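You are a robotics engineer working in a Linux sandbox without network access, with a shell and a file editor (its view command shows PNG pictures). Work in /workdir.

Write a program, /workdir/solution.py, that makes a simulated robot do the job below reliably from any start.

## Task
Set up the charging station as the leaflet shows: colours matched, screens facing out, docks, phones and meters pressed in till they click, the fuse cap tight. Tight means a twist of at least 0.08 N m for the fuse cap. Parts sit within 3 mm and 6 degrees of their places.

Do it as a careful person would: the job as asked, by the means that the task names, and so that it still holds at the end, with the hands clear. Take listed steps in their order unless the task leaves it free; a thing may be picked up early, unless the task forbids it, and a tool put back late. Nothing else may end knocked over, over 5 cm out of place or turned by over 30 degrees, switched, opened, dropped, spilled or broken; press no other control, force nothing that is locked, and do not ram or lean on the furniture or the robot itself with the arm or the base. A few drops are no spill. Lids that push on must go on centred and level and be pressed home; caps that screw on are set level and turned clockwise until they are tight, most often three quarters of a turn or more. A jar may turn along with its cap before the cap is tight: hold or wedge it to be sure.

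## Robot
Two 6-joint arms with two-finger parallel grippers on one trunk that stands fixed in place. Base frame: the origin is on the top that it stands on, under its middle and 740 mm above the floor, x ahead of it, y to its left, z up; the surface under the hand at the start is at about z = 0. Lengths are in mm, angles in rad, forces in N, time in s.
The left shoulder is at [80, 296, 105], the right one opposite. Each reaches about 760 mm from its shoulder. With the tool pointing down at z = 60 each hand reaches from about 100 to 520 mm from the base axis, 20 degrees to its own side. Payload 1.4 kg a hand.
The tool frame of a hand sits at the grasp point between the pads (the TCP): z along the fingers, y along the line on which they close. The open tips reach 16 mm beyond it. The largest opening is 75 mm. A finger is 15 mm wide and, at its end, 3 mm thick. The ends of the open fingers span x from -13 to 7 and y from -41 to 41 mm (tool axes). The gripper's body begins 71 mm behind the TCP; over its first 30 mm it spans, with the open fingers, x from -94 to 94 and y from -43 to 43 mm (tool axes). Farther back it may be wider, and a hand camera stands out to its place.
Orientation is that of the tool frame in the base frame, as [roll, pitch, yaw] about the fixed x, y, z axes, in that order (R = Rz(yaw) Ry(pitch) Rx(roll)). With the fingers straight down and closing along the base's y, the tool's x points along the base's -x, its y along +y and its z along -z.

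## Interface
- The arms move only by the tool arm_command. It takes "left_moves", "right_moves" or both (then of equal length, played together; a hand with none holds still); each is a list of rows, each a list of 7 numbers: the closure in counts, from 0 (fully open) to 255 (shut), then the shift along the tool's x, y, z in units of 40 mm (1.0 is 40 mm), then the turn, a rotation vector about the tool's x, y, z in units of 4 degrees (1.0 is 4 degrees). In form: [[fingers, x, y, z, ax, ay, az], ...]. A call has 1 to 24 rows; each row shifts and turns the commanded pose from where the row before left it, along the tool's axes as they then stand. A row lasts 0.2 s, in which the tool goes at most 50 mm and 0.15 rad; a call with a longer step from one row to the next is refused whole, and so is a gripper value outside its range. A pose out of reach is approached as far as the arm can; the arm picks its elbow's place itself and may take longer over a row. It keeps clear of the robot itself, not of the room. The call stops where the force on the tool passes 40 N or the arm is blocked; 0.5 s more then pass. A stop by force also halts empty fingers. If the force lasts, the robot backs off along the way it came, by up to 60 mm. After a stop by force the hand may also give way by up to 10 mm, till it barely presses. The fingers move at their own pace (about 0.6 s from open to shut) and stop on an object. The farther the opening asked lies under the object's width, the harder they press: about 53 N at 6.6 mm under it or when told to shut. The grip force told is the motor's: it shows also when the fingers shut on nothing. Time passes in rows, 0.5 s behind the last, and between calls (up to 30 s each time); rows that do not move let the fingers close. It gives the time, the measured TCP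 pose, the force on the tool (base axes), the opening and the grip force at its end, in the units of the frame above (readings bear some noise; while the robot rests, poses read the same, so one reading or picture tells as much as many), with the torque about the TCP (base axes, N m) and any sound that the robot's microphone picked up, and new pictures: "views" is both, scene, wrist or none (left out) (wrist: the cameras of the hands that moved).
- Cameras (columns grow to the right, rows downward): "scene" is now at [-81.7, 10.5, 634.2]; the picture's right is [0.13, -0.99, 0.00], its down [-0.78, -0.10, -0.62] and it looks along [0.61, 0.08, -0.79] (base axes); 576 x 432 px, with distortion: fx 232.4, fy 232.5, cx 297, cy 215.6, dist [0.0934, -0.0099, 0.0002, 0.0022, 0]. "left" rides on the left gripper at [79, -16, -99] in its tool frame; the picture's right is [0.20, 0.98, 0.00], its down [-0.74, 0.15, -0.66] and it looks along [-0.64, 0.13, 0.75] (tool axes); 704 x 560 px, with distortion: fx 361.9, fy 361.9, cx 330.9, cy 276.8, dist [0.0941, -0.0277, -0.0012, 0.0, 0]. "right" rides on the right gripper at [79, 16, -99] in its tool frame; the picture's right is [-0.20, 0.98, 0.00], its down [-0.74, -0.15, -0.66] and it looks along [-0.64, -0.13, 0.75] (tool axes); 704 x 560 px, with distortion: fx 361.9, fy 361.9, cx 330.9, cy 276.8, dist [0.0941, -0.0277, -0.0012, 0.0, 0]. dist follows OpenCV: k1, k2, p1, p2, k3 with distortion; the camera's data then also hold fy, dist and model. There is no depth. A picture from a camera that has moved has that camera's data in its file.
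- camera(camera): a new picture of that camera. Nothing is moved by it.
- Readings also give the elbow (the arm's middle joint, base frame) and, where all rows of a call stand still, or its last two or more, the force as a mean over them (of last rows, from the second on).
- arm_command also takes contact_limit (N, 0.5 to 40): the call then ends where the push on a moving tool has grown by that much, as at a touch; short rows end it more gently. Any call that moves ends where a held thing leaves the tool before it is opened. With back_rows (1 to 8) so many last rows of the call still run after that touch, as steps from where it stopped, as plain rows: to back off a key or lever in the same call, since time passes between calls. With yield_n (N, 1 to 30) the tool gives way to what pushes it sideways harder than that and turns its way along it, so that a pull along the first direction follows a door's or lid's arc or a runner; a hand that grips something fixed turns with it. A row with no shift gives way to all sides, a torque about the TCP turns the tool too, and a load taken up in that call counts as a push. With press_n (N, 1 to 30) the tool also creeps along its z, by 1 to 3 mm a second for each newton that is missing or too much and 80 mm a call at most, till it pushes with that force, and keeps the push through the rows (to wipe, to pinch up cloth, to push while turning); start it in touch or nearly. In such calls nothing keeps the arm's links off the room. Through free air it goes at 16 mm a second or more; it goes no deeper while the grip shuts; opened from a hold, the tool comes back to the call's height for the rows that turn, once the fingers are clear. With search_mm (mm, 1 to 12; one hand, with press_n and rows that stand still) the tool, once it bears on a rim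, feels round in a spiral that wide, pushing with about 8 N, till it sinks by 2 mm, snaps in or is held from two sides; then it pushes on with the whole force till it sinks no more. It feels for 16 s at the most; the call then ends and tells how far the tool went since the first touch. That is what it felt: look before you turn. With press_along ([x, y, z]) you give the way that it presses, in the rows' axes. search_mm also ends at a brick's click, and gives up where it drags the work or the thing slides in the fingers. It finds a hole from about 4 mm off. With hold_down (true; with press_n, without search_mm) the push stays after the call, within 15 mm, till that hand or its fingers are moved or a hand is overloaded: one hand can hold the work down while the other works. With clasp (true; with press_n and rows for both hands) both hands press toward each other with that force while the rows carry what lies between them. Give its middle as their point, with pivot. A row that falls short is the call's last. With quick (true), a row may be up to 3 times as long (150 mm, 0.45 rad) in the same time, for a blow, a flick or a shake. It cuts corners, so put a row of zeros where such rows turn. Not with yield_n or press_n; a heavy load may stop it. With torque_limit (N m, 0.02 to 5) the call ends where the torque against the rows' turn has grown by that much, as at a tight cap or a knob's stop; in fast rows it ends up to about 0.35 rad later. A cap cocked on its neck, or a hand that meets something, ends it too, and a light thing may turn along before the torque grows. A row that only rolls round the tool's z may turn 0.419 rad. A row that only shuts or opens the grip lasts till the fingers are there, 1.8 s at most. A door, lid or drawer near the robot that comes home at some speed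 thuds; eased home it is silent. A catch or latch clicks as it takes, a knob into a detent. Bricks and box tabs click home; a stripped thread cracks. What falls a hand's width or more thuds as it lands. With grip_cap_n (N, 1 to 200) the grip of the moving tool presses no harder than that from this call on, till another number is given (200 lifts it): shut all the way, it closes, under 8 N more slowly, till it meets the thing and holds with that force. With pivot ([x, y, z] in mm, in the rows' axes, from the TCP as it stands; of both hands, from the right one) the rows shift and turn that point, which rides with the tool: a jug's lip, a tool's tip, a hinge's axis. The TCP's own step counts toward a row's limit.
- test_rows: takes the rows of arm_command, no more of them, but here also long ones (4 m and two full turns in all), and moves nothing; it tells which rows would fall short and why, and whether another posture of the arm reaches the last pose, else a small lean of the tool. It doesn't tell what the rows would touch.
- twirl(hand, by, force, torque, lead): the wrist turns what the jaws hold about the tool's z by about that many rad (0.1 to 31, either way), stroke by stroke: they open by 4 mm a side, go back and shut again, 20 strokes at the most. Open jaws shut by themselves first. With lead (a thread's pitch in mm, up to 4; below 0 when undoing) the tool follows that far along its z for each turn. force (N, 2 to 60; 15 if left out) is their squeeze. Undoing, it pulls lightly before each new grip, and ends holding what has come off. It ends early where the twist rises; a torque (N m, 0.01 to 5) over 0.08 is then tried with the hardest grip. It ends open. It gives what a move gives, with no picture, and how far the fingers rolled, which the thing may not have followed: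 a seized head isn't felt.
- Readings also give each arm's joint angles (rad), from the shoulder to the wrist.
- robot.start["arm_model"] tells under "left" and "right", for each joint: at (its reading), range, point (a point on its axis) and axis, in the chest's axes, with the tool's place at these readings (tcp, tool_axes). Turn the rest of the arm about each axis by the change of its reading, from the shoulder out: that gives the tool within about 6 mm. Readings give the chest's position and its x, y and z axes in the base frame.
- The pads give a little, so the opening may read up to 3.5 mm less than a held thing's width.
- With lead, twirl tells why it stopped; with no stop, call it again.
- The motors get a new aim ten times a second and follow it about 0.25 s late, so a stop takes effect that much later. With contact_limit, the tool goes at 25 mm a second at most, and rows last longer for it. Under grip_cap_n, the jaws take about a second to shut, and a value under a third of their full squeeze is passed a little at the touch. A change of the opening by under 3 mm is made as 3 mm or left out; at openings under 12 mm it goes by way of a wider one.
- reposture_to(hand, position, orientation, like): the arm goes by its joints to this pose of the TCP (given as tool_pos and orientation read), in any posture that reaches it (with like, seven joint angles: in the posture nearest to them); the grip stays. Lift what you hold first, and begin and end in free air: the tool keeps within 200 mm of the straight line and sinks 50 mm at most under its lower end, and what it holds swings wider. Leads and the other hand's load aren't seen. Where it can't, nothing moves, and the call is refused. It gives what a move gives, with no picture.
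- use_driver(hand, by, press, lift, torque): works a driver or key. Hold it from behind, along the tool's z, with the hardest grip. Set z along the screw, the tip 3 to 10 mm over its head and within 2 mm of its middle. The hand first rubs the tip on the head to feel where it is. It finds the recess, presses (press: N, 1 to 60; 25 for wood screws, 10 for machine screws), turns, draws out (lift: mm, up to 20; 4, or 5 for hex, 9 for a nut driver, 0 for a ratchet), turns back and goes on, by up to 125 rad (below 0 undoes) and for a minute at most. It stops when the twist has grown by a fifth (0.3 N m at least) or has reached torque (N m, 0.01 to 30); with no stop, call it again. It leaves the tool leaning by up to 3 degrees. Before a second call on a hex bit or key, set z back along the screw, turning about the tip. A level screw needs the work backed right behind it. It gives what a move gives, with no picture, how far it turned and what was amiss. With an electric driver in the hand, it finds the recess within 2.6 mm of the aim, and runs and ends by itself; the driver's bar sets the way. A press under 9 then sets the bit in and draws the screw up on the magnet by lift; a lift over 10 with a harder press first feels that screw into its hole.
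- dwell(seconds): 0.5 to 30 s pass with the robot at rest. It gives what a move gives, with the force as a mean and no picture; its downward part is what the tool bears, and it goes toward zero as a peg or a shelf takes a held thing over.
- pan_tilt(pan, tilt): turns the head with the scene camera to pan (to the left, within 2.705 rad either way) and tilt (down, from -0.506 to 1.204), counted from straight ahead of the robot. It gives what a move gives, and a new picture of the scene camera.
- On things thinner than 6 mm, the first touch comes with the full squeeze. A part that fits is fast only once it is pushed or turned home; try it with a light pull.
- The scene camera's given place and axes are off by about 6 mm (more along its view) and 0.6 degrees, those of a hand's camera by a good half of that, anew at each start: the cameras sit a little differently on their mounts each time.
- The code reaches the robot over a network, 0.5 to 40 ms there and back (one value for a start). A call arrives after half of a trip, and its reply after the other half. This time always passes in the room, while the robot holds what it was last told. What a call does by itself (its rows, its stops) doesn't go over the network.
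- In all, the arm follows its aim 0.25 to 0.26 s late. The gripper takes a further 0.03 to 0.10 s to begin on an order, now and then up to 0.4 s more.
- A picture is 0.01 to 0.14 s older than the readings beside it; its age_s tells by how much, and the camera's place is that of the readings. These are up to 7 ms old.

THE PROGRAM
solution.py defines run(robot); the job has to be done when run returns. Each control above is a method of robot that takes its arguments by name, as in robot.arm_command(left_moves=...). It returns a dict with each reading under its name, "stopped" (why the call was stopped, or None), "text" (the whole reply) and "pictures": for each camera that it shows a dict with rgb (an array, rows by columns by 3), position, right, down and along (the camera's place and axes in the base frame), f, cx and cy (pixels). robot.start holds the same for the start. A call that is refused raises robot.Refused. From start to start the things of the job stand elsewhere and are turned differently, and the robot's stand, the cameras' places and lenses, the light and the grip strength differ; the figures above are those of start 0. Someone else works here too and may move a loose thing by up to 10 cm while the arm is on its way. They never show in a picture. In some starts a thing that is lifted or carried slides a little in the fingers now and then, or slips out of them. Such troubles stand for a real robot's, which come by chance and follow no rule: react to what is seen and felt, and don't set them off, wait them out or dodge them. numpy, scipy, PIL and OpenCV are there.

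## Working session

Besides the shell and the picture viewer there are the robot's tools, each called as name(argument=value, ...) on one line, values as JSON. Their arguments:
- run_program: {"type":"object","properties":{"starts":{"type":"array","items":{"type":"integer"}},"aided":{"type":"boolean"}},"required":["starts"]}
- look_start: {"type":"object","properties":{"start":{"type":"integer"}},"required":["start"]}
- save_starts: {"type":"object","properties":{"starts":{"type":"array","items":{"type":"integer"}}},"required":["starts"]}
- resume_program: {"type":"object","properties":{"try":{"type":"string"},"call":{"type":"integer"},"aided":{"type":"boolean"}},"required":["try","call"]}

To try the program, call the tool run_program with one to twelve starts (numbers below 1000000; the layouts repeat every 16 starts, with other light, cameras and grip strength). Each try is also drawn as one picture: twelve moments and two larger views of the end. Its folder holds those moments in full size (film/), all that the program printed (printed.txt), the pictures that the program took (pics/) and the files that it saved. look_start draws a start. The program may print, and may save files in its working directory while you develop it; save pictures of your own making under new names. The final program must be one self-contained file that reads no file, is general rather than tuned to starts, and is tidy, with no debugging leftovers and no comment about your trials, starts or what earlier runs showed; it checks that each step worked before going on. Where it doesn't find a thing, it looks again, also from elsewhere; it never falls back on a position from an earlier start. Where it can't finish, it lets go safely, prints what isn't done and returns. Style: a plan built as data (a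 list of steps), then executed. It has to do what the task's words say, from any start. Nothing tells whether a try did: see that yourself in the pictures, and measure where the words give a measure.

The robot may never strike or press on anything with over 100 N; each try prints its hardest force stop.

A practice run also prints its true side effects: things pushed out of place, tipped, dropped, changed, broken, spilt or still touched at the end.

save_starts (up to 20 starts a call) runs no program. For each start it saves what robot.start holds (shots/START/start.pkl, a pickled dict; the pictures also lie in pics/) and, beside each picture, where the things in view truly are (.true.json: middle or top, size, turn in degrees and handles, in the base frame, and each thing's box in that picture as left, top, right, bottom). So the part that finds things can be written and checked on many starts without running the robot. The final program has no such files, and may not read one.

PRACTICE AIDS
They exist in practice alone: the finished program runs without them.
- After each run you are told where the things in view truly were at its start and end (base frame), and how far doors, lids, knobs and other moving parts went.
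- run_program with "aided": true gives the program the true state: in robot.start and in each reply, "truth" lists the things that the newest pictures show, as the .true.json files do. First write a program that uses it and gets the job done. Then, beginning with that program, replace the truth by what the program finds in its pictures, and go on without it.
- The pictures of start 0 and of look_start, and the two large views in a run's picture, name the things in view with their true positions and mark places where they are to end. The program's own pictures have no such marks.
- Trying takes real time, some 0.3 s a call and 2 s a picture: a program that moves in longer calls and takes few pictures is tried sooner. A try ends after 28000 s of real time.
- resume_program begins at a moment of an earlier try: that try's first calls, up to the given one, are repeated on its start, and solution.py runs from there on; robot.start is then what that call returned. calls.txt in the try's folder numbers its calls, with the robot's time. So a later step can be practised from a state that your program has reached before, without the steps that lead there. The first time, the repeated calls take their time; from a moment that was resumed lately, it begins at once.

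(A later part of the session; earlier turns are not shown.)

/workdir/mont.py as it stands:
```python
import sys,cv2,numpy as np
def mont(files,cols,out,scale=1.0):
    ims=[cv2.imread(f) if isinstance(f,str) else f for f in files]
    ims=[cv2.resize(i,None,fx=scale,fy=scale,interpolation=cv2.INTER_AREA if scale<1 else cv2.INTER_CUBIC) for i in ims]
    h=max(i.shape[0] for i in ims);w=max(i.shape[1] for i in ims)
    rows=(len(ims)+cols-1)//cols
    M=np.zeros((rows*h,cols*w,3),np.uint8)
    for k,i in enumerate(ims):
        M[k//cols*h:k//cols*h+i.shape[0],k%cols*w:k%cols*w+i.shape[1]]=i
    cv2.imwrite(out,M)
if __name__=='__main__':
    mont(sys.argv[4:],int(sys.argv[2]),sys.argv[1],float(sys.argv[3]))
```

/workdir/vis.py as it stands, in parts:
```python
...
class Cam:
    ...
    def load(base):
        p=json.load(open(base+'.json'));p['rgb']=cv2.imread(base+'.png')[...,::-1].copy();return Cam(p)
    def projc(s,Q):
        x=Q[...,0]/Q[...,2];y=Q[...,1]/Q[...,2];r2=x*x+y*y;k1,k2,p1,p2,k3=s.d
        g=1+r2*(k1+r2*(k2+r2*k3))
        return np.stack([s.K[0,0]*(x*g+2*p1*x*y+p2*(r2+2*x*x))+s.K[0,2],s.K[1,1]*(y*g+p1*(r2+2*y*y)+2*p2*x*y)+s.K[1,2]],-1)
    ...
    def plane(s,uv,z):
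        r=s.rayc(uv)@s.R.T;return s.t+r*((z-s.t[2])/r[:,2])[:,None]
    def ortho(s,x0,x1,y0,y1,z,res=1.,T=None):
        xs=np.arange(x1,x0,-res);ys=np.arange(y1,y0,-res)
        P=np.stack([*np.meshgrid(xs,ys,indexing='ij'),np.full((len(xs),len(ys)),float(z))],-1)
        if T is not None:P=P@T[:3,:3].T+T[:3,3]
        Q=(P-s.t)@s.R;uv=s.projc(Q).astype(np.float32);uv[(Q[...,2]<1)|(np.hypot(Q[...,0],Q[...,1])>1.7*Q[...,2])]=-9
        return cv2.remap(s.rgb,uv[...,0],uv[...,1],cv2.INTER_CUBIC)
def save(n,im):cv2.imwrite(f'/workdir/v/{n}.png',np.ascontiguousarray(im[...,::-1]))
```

```bash
cd /workdir
cat > kin.py <<'E'
import numpy as np
from scipy.spatial.transform import Rotation as Rot
def rot(axis,a):
    return Rot.from_rotvec(np.multiply.outer(a,np.asarray(axis,float))).as_matrix()
def pose(R=None,p=(0,0,0)):
    T=np.eye(4);T[:3,3]=p
    if R is not None:T[:3,:3]=R
    return T
IDX=[0,1,3,4,5,6]
class Kin:
    def __init__(s,start,side):
        m=start['arm_model'][side]
        s.at=np.array(m['at'])[IDX]; s.rng=np.array(m['range'])[IDX]
        C=np.array(start['chest axes']).T; c=np.array(start['chest position'])
        s.pt=np.array(m['point'])[IDX]@C.T+c; ax=np.array(m['axis'])[IDX]@C.T
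        s.ax=ax/np.linalg.norm(ax,axis=1)[:,None]
        s.T0=pose(Rot.from_matrix(C@np.array(m['tool_axes']).T).as_matrix(),C@np.array(m['tcp'])+c)
        a5,a6=s.ax[4:];W=s.pt[5]+a6*((s.pt[4]-s.pt[5])@a6)
        s.w=s.T0[:3,:3].T@(W-s.T0[:3,3]);s.az=np.arctan2(-s.ax[1,0],s.ax[1,1])
        out=np.array([np.cos(s.az),np.sin(s.az),0])
        flat=lambda v:v@out-1j*v[2]
        s.sh,s.l1,s.l2,s.l3=flat(s.pt[1]-s.pt[0]),flat(s.pt[2]-s.pt[1]),flat(s.pt[3]-s.pt[2]),flat(W-s.pt[3])
        s.a5=flat(a5);s.a6=s.T0[:3,:3].T@a6;s.s5=np.sign(np.cross(s.ax[1],a6)@a5)
    def links(s,q):
        q=np.atleast_2d(q);T=np.tile(np.eye(4),(len(q),1,1));out=[]
        for i in range(6):
            S=np.tile(np.eye(4),(len(q),1,1));S[:,:3,:3]=rot(s.ax[i],q[:,i]-s.at[i]);S[:,:3,3]=s.pt[i]-S[:,:3,:3]@s.pt[i]
            T=T@S;out.append(T)
        return out
    def fk(s,q):
        T=s.links(q)[5]@s.T0
        return T if np.ndim(q)>1 else T[0]
    def jac(s,q):
        L=s.links(q);p=(L[5]@s.T0)[0,:3,3]
        A=np.array([L[i][0,:3,:3]@s.ax[i] for i in range(6)]);P=np.array([L[i][0,:3,:3]@s.pt[i]+L[i][0,:3,3] for i in range(6)])
        return np.r_[np.cross(A,p-P).T,A.T]
    def ik(s,T):
        one=T.ndim==2;T=T.reshape(-1,4,4);R=T[:,:3,:3]
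        W=T[:,:3,3]+R@s.w-s.pt[0];az=np.arctan2(W[:,1],W[:,0]);z=np.zeros(len(T))
        out=np.stack([np.cos(az),np.sin(az),z],1);n=np.stack([-np.sin(az),np.cos(az),z],1)
        flat=lambda v:(v*out).sum(1)-1j*v[:,2]
        a6=R@s.a6;a5=s.s5*np.cross(n,a6);a5/=np.linalg.norm(a5,axis=1)[:,None]+1e-12
        tot=np.angle(flat(a5)/s.a5);D=flat(W)-s.l3*np.exp(1j*tot)-s.sh
        c=(abs(D)**2-abs(s.l1)**2-abs(s.l2)**2)/(2*abs(s.l1*s.l2))
        d3=np.arccos(np.clip(c,-1,1))-np.angle(s.l2/s.l1);d2=np.angle(D/(s.l1+s.l2*np.exp(1j*d3)))
        d1=np.angle(np.exp(1j*(az-s.az)))
        M=(rot([0,0,1],d1)@rot(s.ax[1],tot)).transpose(0,2,1)@R@s.T0[:3,:3].T
        b=M@s.ax[5];d5=np.arctan2(b@np.cross(s.ax[4],s.ax[5]),b@s.ax[5])
        b=rot(s.ax[4],-d5)@M@s.ax[4];d6=np.arctan2(b@np.cross(s.ax[5],s.ax[4]),b@s.ax[4])
        q=s.at+np.stack([d1*s.ax[0,2],d2,d3,tot-d2-d3,d5,d6],1)
        mid=s.rng.mean(1);q=mid+(q-mid+np.pi)%(2*np.pi)-np.pi
        m=np.minimum(q-s.rng[:,0],s.rng[:,1]-q).min(1);m=np.where(abs(c)<1,m,np.minimum(m,1-abs(c)))
        return (q[0],m[0]) if one else (q,m)
def ori(yaw,tilt,az=None):
    az=yaw if az is None else az
    yaw,tilt,az=np.radians([yaw,tilt,az])
    return rot([-np.sin(az),np.cos(az),0],-tilt)@rot([0,0,1],yaw)@np.diag([-1.,1,-1])
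E
python3 - <<'E'
import pickle,time
from kin import *
np.set_printoptions(precision=2,suppress=True,linewidth=200)
for st in (0,14):
  d=pickle.load(open(f'shots/{st}/start.pkl','rb'))
  for side in('left','right'):
    K=Kin(d,side);q=K.at+np.random.uniform(-.6,.6,(1000,6));q=np.clip(q,K.rng[:,0]+.2,K.rng[:,1]-.2)
    t=time.time();q2,m=K.ik(K.fk(q));print(time.time()-t,np.percentile(abs(q2-q).max(1),[50,90,99]),K.w,abs(K.l1),abs(K.l2),K.l3, np.percentile(abs(K.fk(q2)-K.fk(q))[:,:3,3].max(1),[50,99]))
E
cat > xlib.py <<'E'
import sys;sys.path.insert(0,'/workdir')
import pickle,time,os
from kin import *
np.set_printoptions(precision=1,suppress=True,linewidth=200)
LOG=[]
class Arm:
    def __init__(s,robot,side):
        s.r=robot;s.side=side;s.K=Kin(robot.start,side);s.take(robot.start);s.C=s.T.copy();s.g=0
    def take(s,rep):
        s.rep=rep;s.T=pose(Rot.from_euler('xyz',rep[s.side+'_orientation']).as_matrix(),rep[s.side+'_tool_pos']);s.q=np.array(rep[s.side+'_joint angles'])[IDX]
    def go(s,p=None,R=None,g=None,step=35,astep=.13,hold=0,tag='',say=True,T=None,**kw):
        if T is None:T=pose(s.C[:3,:3] if R is None else R,s.C[:3,3] if p is None else p)
        if g is not None:s.g=g
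        q,m=s.K.ik(T)
        if m<.01:print(tag,'UNREACHABLE',T[:3,3],m);return None
        w=Rot.from_matrix(s.C[:3,:3].T@T[:3,:3]).as_rotvec();dp=T[:3,3]-s.C[:3,3]
        n=int(max(1,np.ceil(np.linalg.norm(dp)/step),np.ceil(np.linalg.norm(w)/astep)))
        rows=[];Rc=s.C[:3,:3]
        for i in range(n):
            rows.append([s.g,*(Rc.T@dp/n/40),*(w/n/np.radians(4))]);Rc=Rc@Rot.from_rotvec(w/n).as_matrix()
        rows+=[[s.g,0,0,0,0,0,0]]*hold
        rows=[[float(x) for x in r] for r in rows];t=time.time();lost=False
        while rows:
            k=dict(kw)
            if len(rows)>24:k.pop('views',None)
            rep=s.r.arm_command(**{s.side+'_moves':rows[:24]},**k);rows=rows[24:]
            s.take(rep)
            lost|=bool(rep['stopped']) or 'out of reach' in rep['text'] or 'press_n' in kw
            if rep['stopped']:break
        s.C=s.T.copy() if lost else T.copy()
        extra=[l for l in rep['text'].split('\n') if not l.startswith(('left_','right_','clock','chest','head')) and 'joints allow' not in l and not l.startswith('truth')]
        if say:print(tag,s.side[0],'t%.1f'%rep['clock'],'rt%.1f'%(time.time()-t),'cmd',T[:3,3],'err',s.T[:3,3]-T[:3,3],np.degrees(Rot.from_matrix(s.T[:3,:3]@T[:3,:3].T).as_rotvec()),'F',rep[s.side+'_contact_force'],'gap',rep[s.side+'_finger_gap'],rep['stopped'] or '',*extra)
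        LOG.append(dict(tag=tag,side=s.side,T=T,rep=rep,lost=lost))
        return rep
def dump():pickle.dump(LOG,open('log.pkl','wb'))
E
cat > solution.py <<'E'
import sys;sys.path.insert(0,'/workdir')
from xlib import *
def run(robot):
    t0=time.time()
    r=Arm(robot,'right');l=Arm(robot,'left')
    x=robot.start['left_tool_pos'][0]
    dy={388:0,397:-25,398:40}[round(x)]
    rng=np.random.default_rng(1)
    LOG.append(dict(tag='start',side='both',rep=robot.start))
    for a in(l,r): a.go(a.C[:3,3]+[-10,0,75],ori(0,25),say=False)
    l.go([250,380,260],ori(0,45),say=False)
    r.go([380,-130,200],ori(0,25),say=False)
    V=[(420,-100,150,0,20,30),(460,-110,80,0,15,20),(455,-130,70,30,10,20),(470,-60,90,0,30,10),(440,-60,65,0,20,10),(420,-40,65,0,15,20),(470,20,110,0,35,10),(480,-20,110,50,25,40),(430,-50,110,80,15,40),(440,60,150,20,40,30),(400,-140,120,-30,20,0),(330,-40,130,0,15,20),(340,0,200,10,35,30)]
    for x,y,z,yaw,tilt,az in V: r.go([x,y+dy,z],ori(yaw,tilt,az),views='wrist',hold=1,tag='st',say=False)
    r.go([450,-60,130],ori(0,30),say=False,tag='fr0')
    q0=r.K.ik(r.C)[0];d=np.zeros(6)
    for i in range(36):
        d=d*.8+rng.choice([-1,1],6)*rng.choice([.004,.008,.015,.025],6)
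        r.go(T=r.K.fk(q0+d),tag='fr',say=False)
    r.go([380,-130,200],ori(0,25),say=False)
    r.go([250,-330,260],ori(0,45),say=False)
    l.go([380,170,200],ori(0,25),say=False)
    V=[(420,150,150,0,20,-20),(460,176,80,0,15,-10),(470,100,90,0,30,-10),(440,100,65,0,20,-10),(420,150,65,0,15,-20),(470,20,110,0,35,-10),(480,100,110,-50,25,-40),(430,130,110,-80,15,-30),(440,0,150,-20,40,-30),(330,100,130,0,15,-20),(340,60,200,-10,35,-30)]
    for x,y,z,yaw,tilt,az in V: l.go([x,y+dy,z],ori(yaw,tilt,az),views='wrist',hold=1,tag='st',say=False)
    l.go([300,100,200],ori(0,30),say=False)
    for g in(0,64,128,192,255): l.go(g=g,views='wrist',hold=1,tag='fing',say=False)
    for g in(0,64,128,192,255): r.go(g=g,views='wrist',hold=1,tag='fing',say=False)
    l.go([230,130,170],ori(-90,50),g=255,say=False)
    r.go([260,-130,170],ori(0,20),g=0,say=False)
    l.go(views='both',tag='grip',say=False)
    r.go([260,-130,150],ori(90,0),say=False);l.go(views='both',tag='grip',say=False)
    r.go([260,-130,150],ori(-70,0),say=False);l.go(views='both',tag='grip',say=False)
    dump();print('real',t0,time.time()-t0)
E
```

```text
0.002609729766845703 [0. 0. 0.] [ -44.05   -0.01 -166.28] 263.9990299214295 252.2024168497702 (-0.2817528426169321+74.01393091288378j) [0.04 0.04]
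0.002141714096069336 [0. 0. 0.] [ -43.96   -0.03 -166.33] 264.0079910378382 252.21216957757753 (-1.487189984990384+74.00634126346358j) [0.02 0.04]
0.002141237258911133 [0. 0. 0.] [ -43.99   -0.   -166.22] 264.03442556455553 252.1934367029177 (-0.835145036427274+74.04565771388474j) [0.05 0.05]
0.0019686222076416016 [0. 0. 0.] [ -43.98   -0.06 -166.35] 264.0255479416661 252.27996318727637 (-1.2987290747674318+73.93213539121115j) [0.01 0.02]
```

run_program(starts=[0,5,2], aided=true)

```text
start 0: the program ran to its end; ended at 108 s after 86 calls; force stops 0; side effects: none; picture: runs/004_start0/film.png
truly, at the start (base frame, mm): back rest middle [362.0, -293.0, 51.0], turned -93.0 degrees; back rest middle [406.0, -296.0, 51.0], turned -93.0 degrees; back rest middle [450.0, -298.0, 51.0], turned -93.0 degrees; back rest middle [493.0, -300.0, 51.0], turned -93.0 degrees; red dock middle [384.0, -199.0, 15.0], turned -26.0 degrees; red phone middle [417.0, 358.0, 70.0], turned -116.0 degrees; plug-in meter middle [265.0, 40.0, 41.0], turned -94.0 degrees; yellow dock middle [280.0, 263.0, 15.0], turned 63.0 degrees; yellow phone middle [511.0, 312.0, 70.0], turned -116.0 degrees; plug-in meter middle [261.0, -8.0, 41.0], turned -94.0 degrees; green dock middle [298.0, 149.0, 15.0], turned -87.0 degrees; green phone middle [371.0, 381.0, 70.0], turned -116.0 degrees; plug-in meter middle [258.0, -56.0, 41.0], turned -94.0 degrees; blue dock middle [200.0, 181.0, 14.0], turned 139.0 degrees; blue phone middle [464.0, 335.0, 70.0], turned -116.0 degrees; plug-in meter middle [254.0, -104.0, 41.0], turned -94.0 degrees
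truly, at the end (base frame, mm): back rest middle [362.0, -293.0, 51.0], turned -93.0 degrees; back rest middle [406.0, -296.0, 51.0], turned -93.0 degrees; back rest middle [450.0, -298.0, 51.0], turned -93.0 degrees; back rest middle [493.0, -300.0, 51.0], turned -93.0 degrees; fuse middle [251.0, -152.0, 24.0], turned -94.0 degrees; red dock middle [384.0, -199.0, 15.0], turned -26.0 degrees; plug-in meter middle [265.0, 40.0, 41.0], turned -94.0 degrees; yellow dock middle [280.0, 263.0, 15.0], turned 63.0 degrees; yellow phone middle [511.0, 312.0, 70.0], turned -116.0 degrees; plug-in meter middle [261.0, -8.0, 41.0], turned -94.0 degrees; green dock middle [298.0, 149.0, 15.0], turned -87.0 degrees; green phone middle [371.0, 381.0, 70.0], turned -116.0 degrees; plug-in meter middle [258.0, -56.0, 41.0], turned -94.0 degrees; blue dock middle [200.0, 181.0, 14.0], turned 139.0 degrees; blue phone middle [464.0, 335.0, 70.0], turned -116.0 degrees; plug-in meter middle [254.0, -104.0, 41.0], turned -94.0 degrees
real 1798423537.8173106 179.34146547317505

start 5: the program ran to its end; ended at 107 s after 86 calls; force stops 0; side effects: none; picture: runs/004_start5/film.png
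truly, at the start (base frame, mm): back rest middle [419.0, -289.0, 51.0], turned -88.0 degrees; back rest middle [463.0, -288.0, 51.0], turned -88.0 degrees; back rest middle [507.0, -286.0, 51.0], turned -88.0 degrees; back rest middle [551.0, -285.0, 51.0], turned -88.0 degrees; red dock middle [157.0, 0.0, 13.0], turned 86.0 degrees; red phone middle [432.0, 302.0, 70.0], turned -92.0 degrees; plug-in meter middle [319.0, -106.0, 41.0], turned -112.0 degrees; yellow dock middle [121.0, 197.0, 13.0], turned 54.0 degrees; yellow phone middle [535.0, 299.0, 70.0], turned -92.0 degrees; plug-in meter middle [301.0, -150.0, 41.0], turned -112.0 degrees; green dock middle [312.0, 180.0, 15.0], turned -134.0 degrees; green phone middle [379.0, 303.0, 70.0], turned -92.0 degrees; plug-in meter middle [282.0, -195.0, 41.0], turned -112.0 degrees; blue dock middle [243.0, 160.0, 15.0], turned -82.0 degrees; blue phone middle [483.0, 300.0, 70.0], turned -92.0 degrees; plug-in meter middle [264.0, -239.0, 41.0], turned -112.0 degrees
truly, at the end (base frame, mm): back rest middle [419.0, -289.0, 51.0], turned -88.0 degrees; back rest middle [463.0, -288.0, 51.0], turned -88.0 degrees; back rest middle [507.0, -286.0, 51.0], turned -88.0 degrees; back rest middle [551.0, -285.0, 51.0], turned -88.0 degrees; fuse middle [246.0, -284.0, 24.0], turned -112.0 degrees; red dock middle [157.0, 0.0, 13.0], turned 86.0 degrees; red phone middle [432.0, 302.0, 70.0], turned -92.0 degrees; plug-in meter middle [319.0, -106.0, 41.0], turned -112.0 degrees; yellow dock middle [121.0, 197.0, 13.0], turned 54.0 degrees; yellow phone middle [535.0, 299.0, 70.0], turned -92.0 degrees; plug-in meter middle [301.0, -150.0, 41.0], turned -112.0 degrees; green dock middle [312.0, 180.0, 15.0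], turned -134.0 degrees; green phone middle [379.0, 303.0, 70.0], turned -92.0 degrees; plug-in meter middle [282.0, -195.0, 41.0], turned -112.0 degrees; blue dock middle [243.0, 160.0, 15.0], turned -82.0 degrees; blue phone middle [483.0, 300.0, 70.0], turned -92.0 degrees
real 1798423534.309959 180.9150424003601

start 2: the program ran to its end; ended at 108 s after 86 calls; force stops 0; side effects: none; picture: runs/004_start2/film.png
truly, at the start (base frame, mm): back rest middle [341.0, -222.0, 51.0], turned -105.0 degrees; back rest middle [384.0, -233.0, 51.0], turned -105.0 degrees; back rest middle [426.0, -244.0, 51.0], turned -105.0 degrees; back rest middle [469.0, -255.0, 51.0], turned -105.0 degrees; fuse middle [211.0, -220.0, 24.0], turned -77.0 degrees; red dock middle [275.0, -136.0, 15.0], turned -139.0 degrees; red phone middle [432.0, 392.0, 70.0], turned -78.0 degrees; plug-in meter middle [167.0, -33.0, 41.0], turned -77.0 degrees; yellow dock middle [317.0, 302.0, 15.0], turned -75.0 degrees; yellow phone middle [533.0, 414.0, 70.0], turned -78.0 degrees; plug-in meter middle [178.0, -80.0, 41.0], turned -77.0 degrees; green dock middle [159.0, 158.0, 15.0], turned -7.0 degrees; green phone middle [381.0, 381.0, 70.0], turned -78.0 degrees; plug-in meter middle [189.0, -126.0, 41.0], turned -77.0 degrees; blue dock middle [99.0, 143.0, 13.0], turned 158.0 degrees; blue phone middle [482.0, 403.0, 70.0], turned -78.0 degrees
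truly, at the end (base frame, mm): back rest middle [341.0, -222.0, 51.0], turned -105.0 degrees; back rest middle [384.0, -233.0, 51.0], turned -105.0 degrees; back rest middle [426.0, -244.0, 51.0], turned -105.0 degrees; back rest middle [469.0, -255.0, 51.0], turned -105.0 degrees; fuse middle [211.0, -220.0, 24.0], turned -77.0 degrees; red dock middle [275.0, -136.0, 15.0], turned -139.0 degrees; plug-in meter middle [167.0, -33.0, 41.0], turned -77.0 degrees; yellow dock middle [317.0, 302.0, 15.0], turned -75.0 degrees; plug-in meter middle [178.0, -80.0, 41.0], turned -77.0 degrees; green dock middle [159.0, 158.0, 15.0], turned -7.0 degrees; green phone middle [381.0, 381.0, 70.0], turned -78.0 degrees; plug-in meter middle [189.0, -126.0, 41.0], turned -77.0 degrees; blue dock middle [99.0, 143.0, 13.0], turned 158.0 degrees; plug-in meter middle [200.0, -173.0, 41.0], turned -77.0 degrees; fuse cap middle [204.0, -283.0, 12.0], turned 82.0 degrees; meter holder middle [189.0, -126.0, 11.0], turned -77.0 degrees
real 1798423538.0311072 185.65267968177795
```

```bash
cd /workdir; python3 - <<'E'
import pickle,cv2
from kin import *
from vis import *
from mont import mont
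import numpy as np
np.set_printoptions(precision=0,suppress=True,linewidth=200)
L=pickle.load(open('runs/004_start0/log.pkl','rb'))
g=[e for e in L if e['tag']=='grip']
ims=[cv2.rotate(e['rep']['pictures']['left']['rgb'][...,::-1].copy(),cv2.ROTATE_180) for e in g]
ims.append(cv2.resize(g[1]['rep']['pictures']['scene']['rgb'][100:330,160:450,::-1].copy(),(704,560)))
ims=[(255*(i/255.)**.6).astype(np.uint8) for i in ims]
mont(ims,2,'v/a.png')
import matplotlib
E
python3 - <<'E'
import pickle,cv2
from kin import *
import numpy as np
W=np.full((600,1200,3),255,np.uint8)
for st,col in((0,(255,0,0)),(5,(0,140,0)),(2,(0,0,255))):
    L=pickle.load(open(f'runs/004_start{st}/log.pkl','rb'))
    K=Kin(L[0]['rep'],'right')
    F=[e for e in L if e['tag'] in('fr','fr0')]
    qc=np.array([K.ik(e['T'])[0] for e in F]);q=np.array([np.array(e['rep']['right_joint angles'])[IDX] for e in F])
    print(st,any(e.get('lost') for e in L))
    for j in range(6):
        cx,cy=200+400*(j%3),150+300*(j//3)
        cv2.line(W,(cx-190,cy),(cx+190,cy),(0,0,0));cv2.line(W,(cx,cy-140),(cx,cy+140),(0,0,0))
        for k in range(-4,5):cv2.circle(W,(cx+k*40,cy),2,(0,0,0));cv2.circle(W,(cx,cy+k*40),2,(0,0,0))
        for i in range(1,len(F)):
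            cv2.circle(W,(int(cx+4000*(qc[i,j]-q[i-1,j])),int(cy-4000*(q[i,j]-q[i-1,j]))),3,col,-1)
cv2.imwrite('v/b.png',W)
E
```

```text
0 False
5 False
2 FalseTraceback (most recent call last):
  File "<stdin>", line 13, in <module>
ModuleNotFoundError: No module named 'matplotlib'
```

View /workdir/v/a.png

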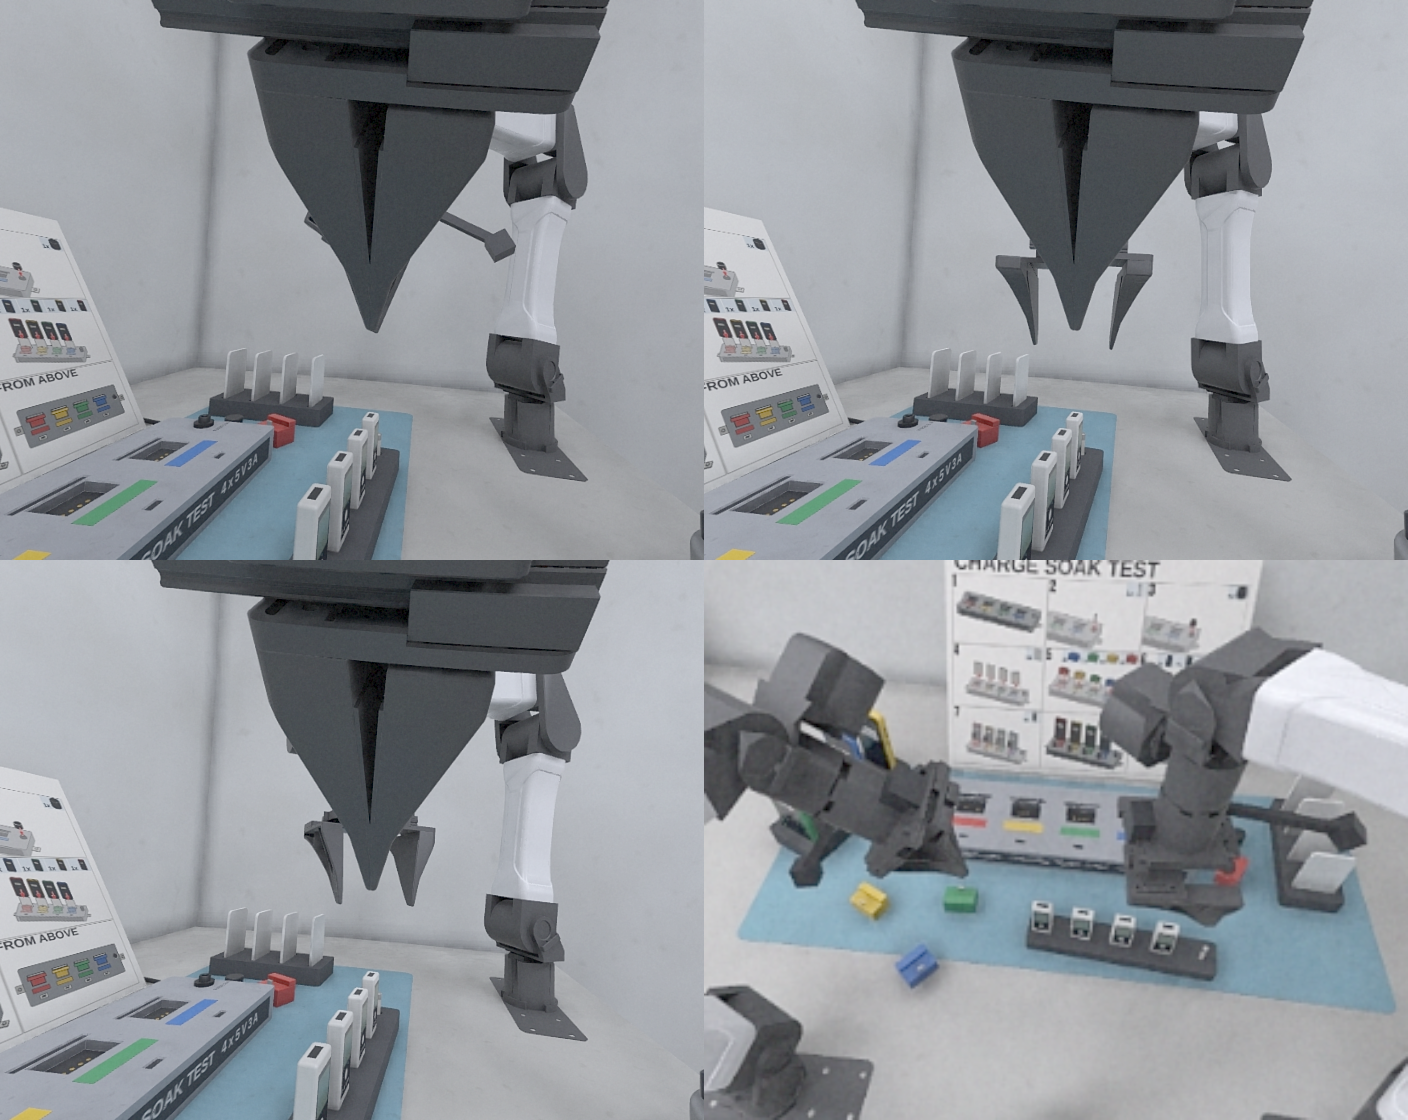

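View /workdir/v/b.png

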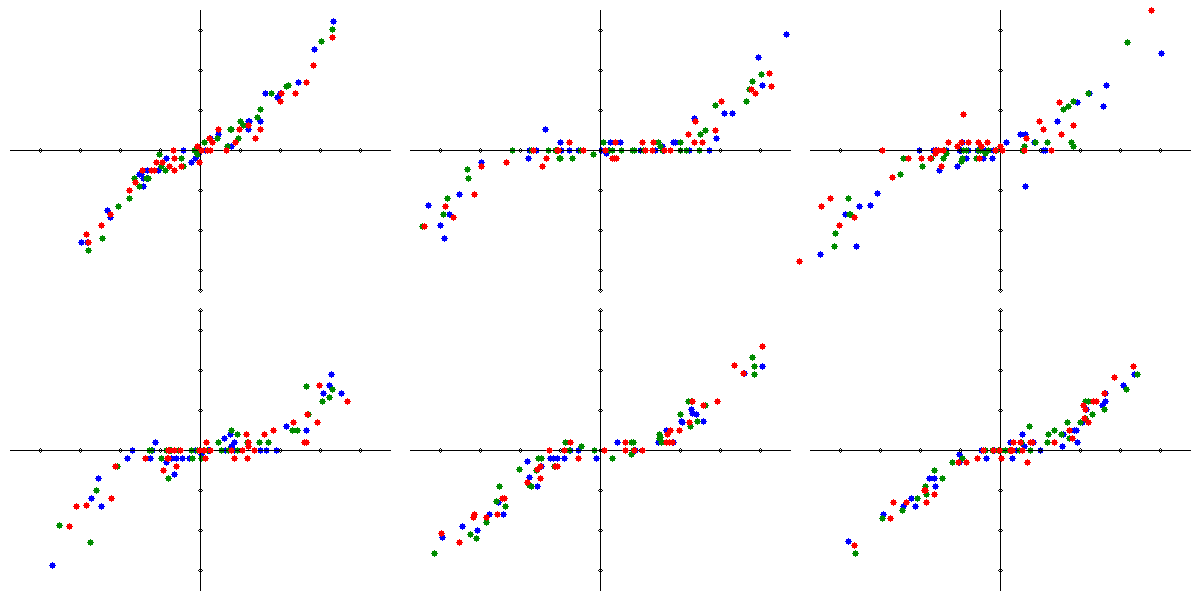

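```bash
cd /workdir; python3 - <<'E'
import pickle
from kin import *
np.set_printoptions(precision=1,suppress=True,linewidth=200)
for st in(0,5,2):
  L=pickle.load(open(f'runs/004_start{st}/log.pkl','rb'))
  for side in('right','left'):
    K=Kin(L[0]['rep'],side)
    F=[e for e in L if e['side']==side]
    rd=lambda r:pose(Rot.from_euler('xyz',r[side+'_orientation']).as_matrix(),r[side+'_tool_pos'])
    qc=np.array([K.ik(e['T'])[0] for e in F]);q=np.array([K.ik(rd(e['rep']))[0] for e in F])
    tau=np.array([K.jac(qq).T@np.r_[np.array(e['rep'][side+'_contact_force'])/1000,e['rep'][side+'_moment']] for qq,e in zip(q,F)])
    d=qc-q
    print(st,side,'K',np.array([np.polyfit(d[:,j],tau[:,j],1)[0] for j in range(6)]),'corr',100*np.array([np.corrcoef(d[:,j],tau[:,j])[0,1] for j in range(6)]))
    if st==0 and side=='right':
        for i in range(1,len(F)):
            if F[i]['tag']!='fr' or i<34:print(F[i]['tag'],'lag',1000*d[i],'moved',1000*(q[i]-q[i-1]))
E
```

```text
0 right K [-18.6  11.8 -58.9   1.6  -1.3  -0.6] corr [-41.9  43.  -83.5   3.1 -16.1 -10. ]
 lag [  7.4  15.7 -19.5  23.5  28.   32. ] moved [ 512.8  142.3 -166.9   36.7  193.4  443.8]
st lag [ -4.6  24.5 -29.1  -2.3 -11.2  -8.7] moved [ -68.9  190.   -47.8  -81.5 -201.6    6.1]
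st lag [ -5.7  19.3 -22.9  -8.2   9.4 -11.3] moved [-39.  219.7 -62.3 -65.4  20.3 -44. ]
st lag [  1.2  21.1 -15.8   9.1   5.  -13.5] moved [   4.9   54.2  -62.9   69.7    1.2 -508.6]
st lag [  5.4 -21.1   5.2 -13.1  19.   18.3] moved [ 123.9 -120.2  206.  -361.2  157.8  574.5]
st lag [  6.6  20.7 -17.5  12.  -11.7  11.6] moved [ 10.1  18.4 -10.3 115.4 -24.3  43.3]
st lag [  2.7  20.5 -16.8  14.3 -13.2  13.3] moved [ 37.1  44.9 -77.6 100.7 -65.   44.7]
st lag [  5.6  22.  -15.1 -13.8  18.2  11.5] moved [ 111.5   32.  -160.1 -134.9  202.1   41.3]
st lag [ -7.2  23.9 -18.5  18.6 -14.9 -17. ] moved [ -99.2   90.5 -196.3  182.7 -306.  -863.7]
st lag [  3.8 -22.4   5.9  14.3  11.9 -13.8] moved [  48.6  -93.2  184.9  107.4    5.2 -475.1]
st lag [  5.2 -20.9   0.   -6.5  16.3  20.3] moved [ 122.1  -50.    33.9 -379.1  170.2 1076.9]
st lag [ -2.5 -14.6   6.8  16.6  -8.8  18.8] moved [-363.8 -336.4  458.1  201.5   -2.4  538.6]
st lag [  1.5  27.4 -29.7  20.7  -7.3  -9.8] moved [ 320.1   54.4 -138.5  153.4  -40.9 -160.6]
st lag [  4.1 -13.  -11.5 -16.7   9.1 -14.8] moved [  95.2 -101.4  -37.  -147.    60.8 -112.8]
fr0 lag [ -3.5  15.4 -20.2   1.5  14.9  -9. ] moved [-214.8  279.3 -161.5   -9.6  109.7  -66.4]
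fr lag [ -5.1  17.8 -11.1   9.   -9.4 -12. ] moved [-23.5  22.5  -5.1   0.5  -0.7  -5. ]
fr lag [ -3.9  15.5 -11.8 -14.7  12.8   4.5] moved [ -0.2   1.3 -25.2  -2.9   7.8   0.1]
fr lag [  1.    2.7 -19.4  -6.    2.6  -4.5] moved [  3.9  -0.  -13.   -1.    1.1  -0.7]
fr lag [  6.9  -6.8   0.6 -12.3   1.2  14. ] moved [ 1.1 -0.7 -3.5  0.5 -1.7  6.7]
fr lag [  1.7   2.8 -13.   -2.2  -5.5  14.7] moved [31.9 -1.8  3.8 -2.7  0.1 19.4]
fr lag [ -5.3  15.1  -5.6 -17.2 -12.1  15. ] moved [ -4.7  11.   -8.3   1.9 -15.7  15.9]
fr lag [ -8.1   3.5   6.9   1.9  14.9 -10.6] moved [ -6.6   1.2   2.8   0.4   5.2 -11.5]
fr lag [-7.9 15.1 11.4 -8.4 -8.8 10.8] moved [-14.7  -0.9  14.8  -4.2  -0.5  -1.1]
fr lag [ -6.7 -14.9  11.3   0.3 -13.9  13.9] moved [-22.7  -1.4  25.4  -1.2  -4.3  13.2]
fr lag [ -6.5 -27.1 -16.2 -18.4  -8.5   7.2] moved [ -7.5 -13.   -2.2  -4.3  -5.9   2.8]
fr lag [  5.3 -16.4  -2.8  -8.5  18.    3.5] moved [  5.4 -20.9  -4.2 -28.3   6.1   0.5]
fr lag [ -7.2 -23.5   7.    6.7  15.9   2.7] moved [ -6.8 -11.   14.7  -0.9   7.2  -1.8]
fr lag [ -6.  -10.7  12.4  -4.3  14.7  12.7] moved [-16.5   1.7  -2.9   3.4   9.2   5. ]
fr lag [  8.1   2.  -11.4  14.4 -10.1   5.2] moved [ 6.6 -1.1  2.8 15.2 -1.8 -1.5]
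fr lag [  7.9  11.1 -17.2   6.4  17.4   2.4] moved [16.7  0.1  0.   2.1  1.3 -0.4]
fr lag [  0.5  17.4  -1.   -0.4  16.1 -10.9] moved [-2.3  1.2 -1.8  2.2 14.3 -5.3]
fr lag [  6.7   5.5 -21.7  16.8  12.  -11.3] moved [  5.   -1.2   2.2   2.1   3.5 -14.5]
fr lag [  5.9  17.4 -18.1  17.  -12.   -8.8] moved [ 13.7   0.7 -28.4  15.2  -5.5  -2.4]
 lag [ -8.1 -12.2   5.5  28.3 -13.1 -12. ] moved [ -74.7 -277.1   79.2  239.7  -13.4  -56.2]
 lag [  3.8  -6.4   8.4  19.2 -14.6 -13.7] moved [-825.6 -860.6  502.7  -24.6 -412.7 -689.9]
fing lag [ 2.3 -5.6  3.9 17.7 -9.1 -7.5] moved [ 1.5 -0.8  4.5  1.5 -5.5 -6.2]
fing lag [ 5.3 -4.9  3.  17.7  2.2 -0.5] moved [ -3.   -0.7   0.9  -0.  -11.4  -7. ]
fing lag [ 5.  -4.7  2.4 17.9  2.5 -2.2] moved [ 0.4 -0.2  0.5 -0.2 -0.3  1.7]
fing lag [ 1.7 -5.   3.1 17.3  3.9 -0.8] moved [ 3.2  0.3 -0.6  0.6 -1.4 -1.4]
fing lag [ 2.4 -0.7  1.8 18.8  2.4 -2. ] moved [-0.7 -4.3  1.2 -1.4  1.5  1.2]
 lag [  0.1   8.8 -24.2  12.9 -10.8  20.7] moved [1029.9  529.6  -54.3   50.9  445.7  893.9]
 lag [  8.3  12.1 -15.4  13.   -9.5 -29.9] moved [   66.2   216.6  -132.2   164.8  -235.2 -1415. ]
 lag [ -3.7 -15.4  13.4   6.2  -9.7  43.5] moved [-267.7 -133.   132.1    6.5    0.2 2439.4]
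0 left K [-10.1  10.8 -50.8   0.2   1.8  -0.8] corr [-32.6  35.3 -86.    0.5  31.1 -30.8]
5 right K [ -9.9   8.1 -49.2   6.1  -1.3  -0.5] corr [-19.5  35.3 -88.7  14.6 -17.6  -9.7]
5 left K [ -1.6  23.6 -59.4  -1.1  -0.2  -0.3] corr [ -3.2  84.5 -89.7  -2.9  -4.1  -6.2]
2 right K [-28.9   8.8 -51.6   0.6  -2.7  -0.1] corr [-53.5  33.9 -86.    1.3 -30.3  -2. ]
2 left K [-11.4  16.  -54.2   7.7   0.5  -1.7] corr [-25.4  70.4 -87.   22.8   8.1 -44.2]
```

```bash
cd /workdir; cat > ba0.py <<'E'
import pickle,cv2
from kin import *
from vis import *
from scipy.optimize import least_squares
np.set_printoptions(precision=2,suppress=True,linewidth=200)
HUE={0:(0,8),1:(24,8),2:(72,14),3:(110,6)}
def labels(c,S):
    hsv=cv2.cvtColor(cv2.GaussianBlur(c.rgb,(0,0),.8),cv2.COLOR_RGB2HSV).astype(float);out={}
    for k,(h,w) in HUE.items():
        m=((abs((hsv[...,0]-h+90)%180-90)<w)&(hsv[...,1]>100)&(hsv[...,2]>50)).astype(np.uint8)
        cs,_=cv2.findContours(m,cv2.RETR_EXTERNAL,cv2.CHAIN_APPROX_NONE)
        for ct in cs:
            if cv2.contourArea(ct)<500:continue
            x,y,w_,h_=cv2.boundingRect(ct)
            if x<3 or y<3 or x+w_>701 or y+h_>557:continue
            P=c.plane(ct[:,0],32)
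            if np.linalg.norm(P.mean(0)[:2]-(S+[0,117-78*k]))>40:continue
            ap=cv2.approxPolyDP(ct,3.5,True)[:,0]
            if len(ap)!=4 or cv2.contourArea(ap)<.93*cv2.contourArea(ct):continue
            P=c.plane(ap,32)[:,:2];P-=P.mean(0);o=np.argsort(np.arctan2(P[:,1],P[:,0]))
            if np.ptp(P[:,1])<40:continue
            out[k]=ap[o].astype(float)
    return out
views=[]
for st,S in((0,(413,58)),(5,(413,35)),(2,(372,95))):
    L=pickle.load(open(f'runs/004_start{st}/log.pkl','rb'))
    for i,e in enumerate(L):
        if e['tag']=='st':
            c=Cam(e['rep']['pictures'][e['side']]);d=labels(c,np.array(S,float))
            if len(d)>=2:views.append((st,i,c,d,S))
print(len(views),[len(v[3]) for v in views])
def corners(k,w,h):return np.array([[-h/2,-w/2,0],[h/2,-w/2,0],[h/2,w/2,0],[-h/2,w/2,0]])+[0,117-78*k,0]
def res(x):
    r=[]
    for n,(st,i,c,d,S) in enumerate(views):
        y=x[2+6*n:8+6*n];R=c.R@Rot.from_rotvec(y[:3]).as_matrix();t=c.t+100*y[3:]-[*S,32]
        for k,uv in d.items():r.append((c.projc((corners(k,*x[:2])-t)@R)-uv).ravel())
    return np.concatenate(r)
s=least_squares(res,np.r_[50,16,np.zeros(6*len(views))],loss='soft_l1');print(s.x[:2],np.std(s.fun))
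ims=[];out=[]
for n,(st,i,c,d,S) in enumerate(views):
    y=s.x[2+6*n:8+6*n];R=c.R@Rot.from_rotvec(y[:3]).as_matrix();t=c.t+100*y[3:]-[*S,32]
    print(st,i,len(d),np.degrees(Rot.from_matrix(R@c.R.T).as_rotvec()),100*y[3:])
    c.R,c.t=R,t;out.append((st,i,R,t))
    o=c.ortho(-60,90,-215,175,0,.25).astype(np.float32);o[o.sum(2)==0]=np.nan
    if st==0:ims.append(o)
pickle.dump(out,open('ba0.pkl','wb'))
M=np.nan_to_num(np.nanmedian(ims,0)).astype(np.uint8).copy();M=(255*(M/255)**.7).astype(np.uint8)
for x in range(-60,91,10):cv2.putText(M,str(x),(0,(90-x)*4+4),0,.4,(255,255,0));cv2.line(M,(25,(90-x)*4),(35,(90-x)*4),(255,255,0))
for y in range(-210,171,10):cv2.putText(M,str(y),((175-y)*4-10,595),0,.35,(255,255,0));cv2.line(M,((175-y)*4,570),((175-y)*4,580),(255,255,0))
save('a',M)
E
python3 ba0.py 2>&1 | grep -v Warn
```

```text
  M=np.nan_to_num(np.nanmedian(ims,0)).astype(np.uint8).copy();M=(255*(M/255)**.7).astype(np.uint8)
12 [2, 2, 2, 2, 2, 2, 2, 2, 2, 2, 2, 2]
[52.35 12.98] 0.7533294336221102
0 5 2 [ 1.25 -3.73  8.99] [ -8.82  -4.86 -13.68]
0 7 2 [ 2.53 -3.96  8.41] [  2.39   0.04 -13.6 ]
0 9 2 [ 0.39 -0.54  8.35] [-1.06 -3.48 -5.58]
0 10 2 [ 0.82 -0.85  8.43] [-1.13 -3.5  -5.06]
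0 12 2 [-0.25 -2.02  7.72] [ 10.52   5.61 -10.12]
0 17 2 [-0.38 -1.05  9.19] [ -0.38 -11.06  -6.75]
0 67 2 [-2.55 -7.89 -1.15] [-11.47  10.13 -22.06]
5 10 2 [ 0.35 -1.42 -3.79] [  9.93  -5.34 -10.49]
5 68 2 [ 0.46 -7.5   2.57] [-22.14 -17.71 -29.51]
2 16 2 [-1.08 -5.4   0.74] [ 2.86  8.51 -9.02]
2 67 2 [ 1.49 -0.28 -1.3 ] [10.11  9.62 -4.1 ]
2 68 2 [ 1.92  1.36 -0.68] [15.56 11.48 -3.31]
```

View /workdir/v/a.png

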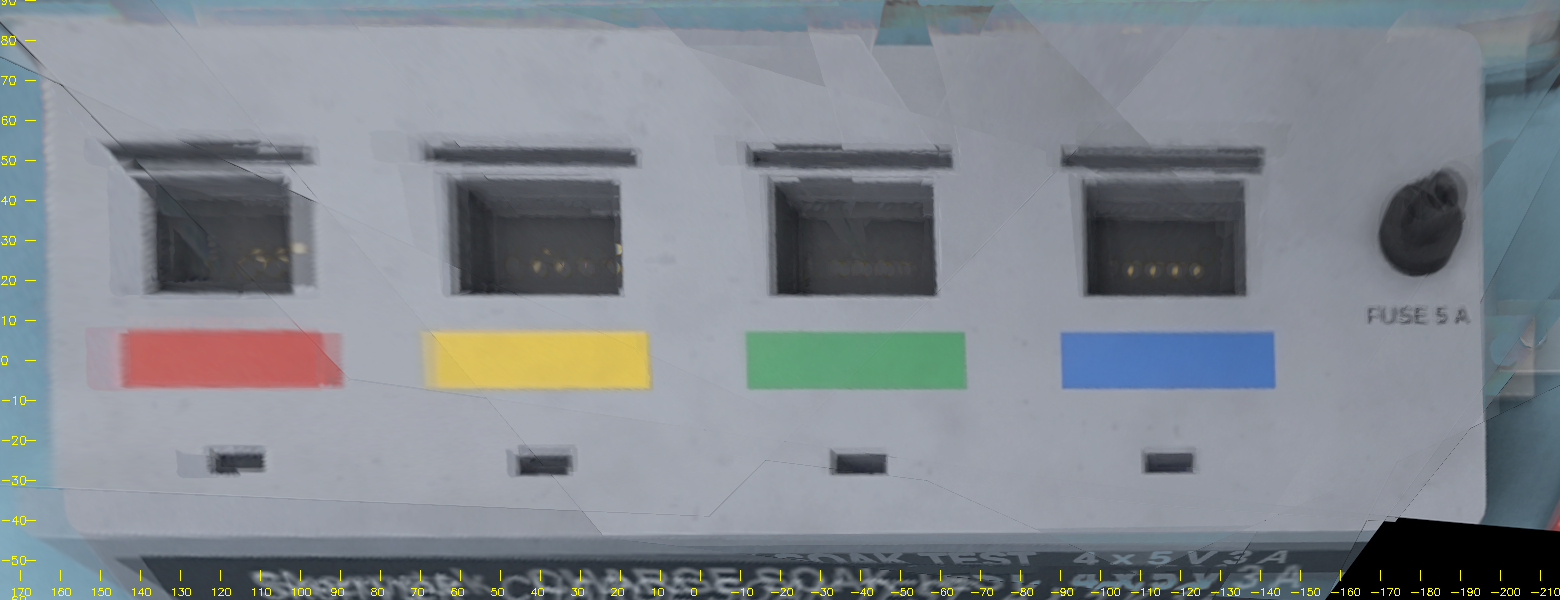

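```bash
cd /workdir
python3 - <<'E'
import pickle,cv2
from vis import *
from mont import mont
L=pickle.load(open('runs/004_start0/log.pkl','rb'))
g=[e for e in L if e['tag']=='fing']
print([(e['side'],e['rep'][e['side']+'_finger_gap']) for e in g])
ims=[]
for k in(5,7,0,2):
    im=g[k]['rep']['pictures'][g[k]['side']]['rgb'][200:560,:,::-1].copy();im=(255*np.clip(im/170.,0,1)**.6).astype(np.uint8)
    for x in range(0,704,50):cv2.putText(im,str(x),(x,10),0,.35,(0,0,255));cv2.line(im,(x,0),(x,5),(0,0,255))
    for y in range(200,560,50):cv2.putText(im,str(y),(6,y-196),0,.35,(0,0,255));cv2.line(im,(0,y-200),(5,y-200),(0,0,255))
    ims.append(im)
mont(ims,2,'v/a.png')
e=g[5];p=e['rep']['pictures']['right'];c=Cam(p);R=Rot.from_euler('xyz',e['rep']['right_orientation']).as_matrix()
print(R.T@(c.t-e['rep']['right_tool_pos']),R.T@c.R)
E
```

```text
[('left', 75.0), ('left', 56.0), ('left', 37.0), ('left', 19.0), ('left', 0.0), ('right', 75.0), ('right', 56.0), ('right', 37.0), ('right', 19.0), ('right', 0.0)]
[  78.93542692   15.94954023 -100.30668244] [[-2.02077889e-01 -7.38086727e-01 -6.43733260e-01]
 [ 9.79369221e-01 -1.52745636e-01 -1.32305325e-01]
 [-6.74641636e-04 -6.57188522e-01  7.53725939e-01]]
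```

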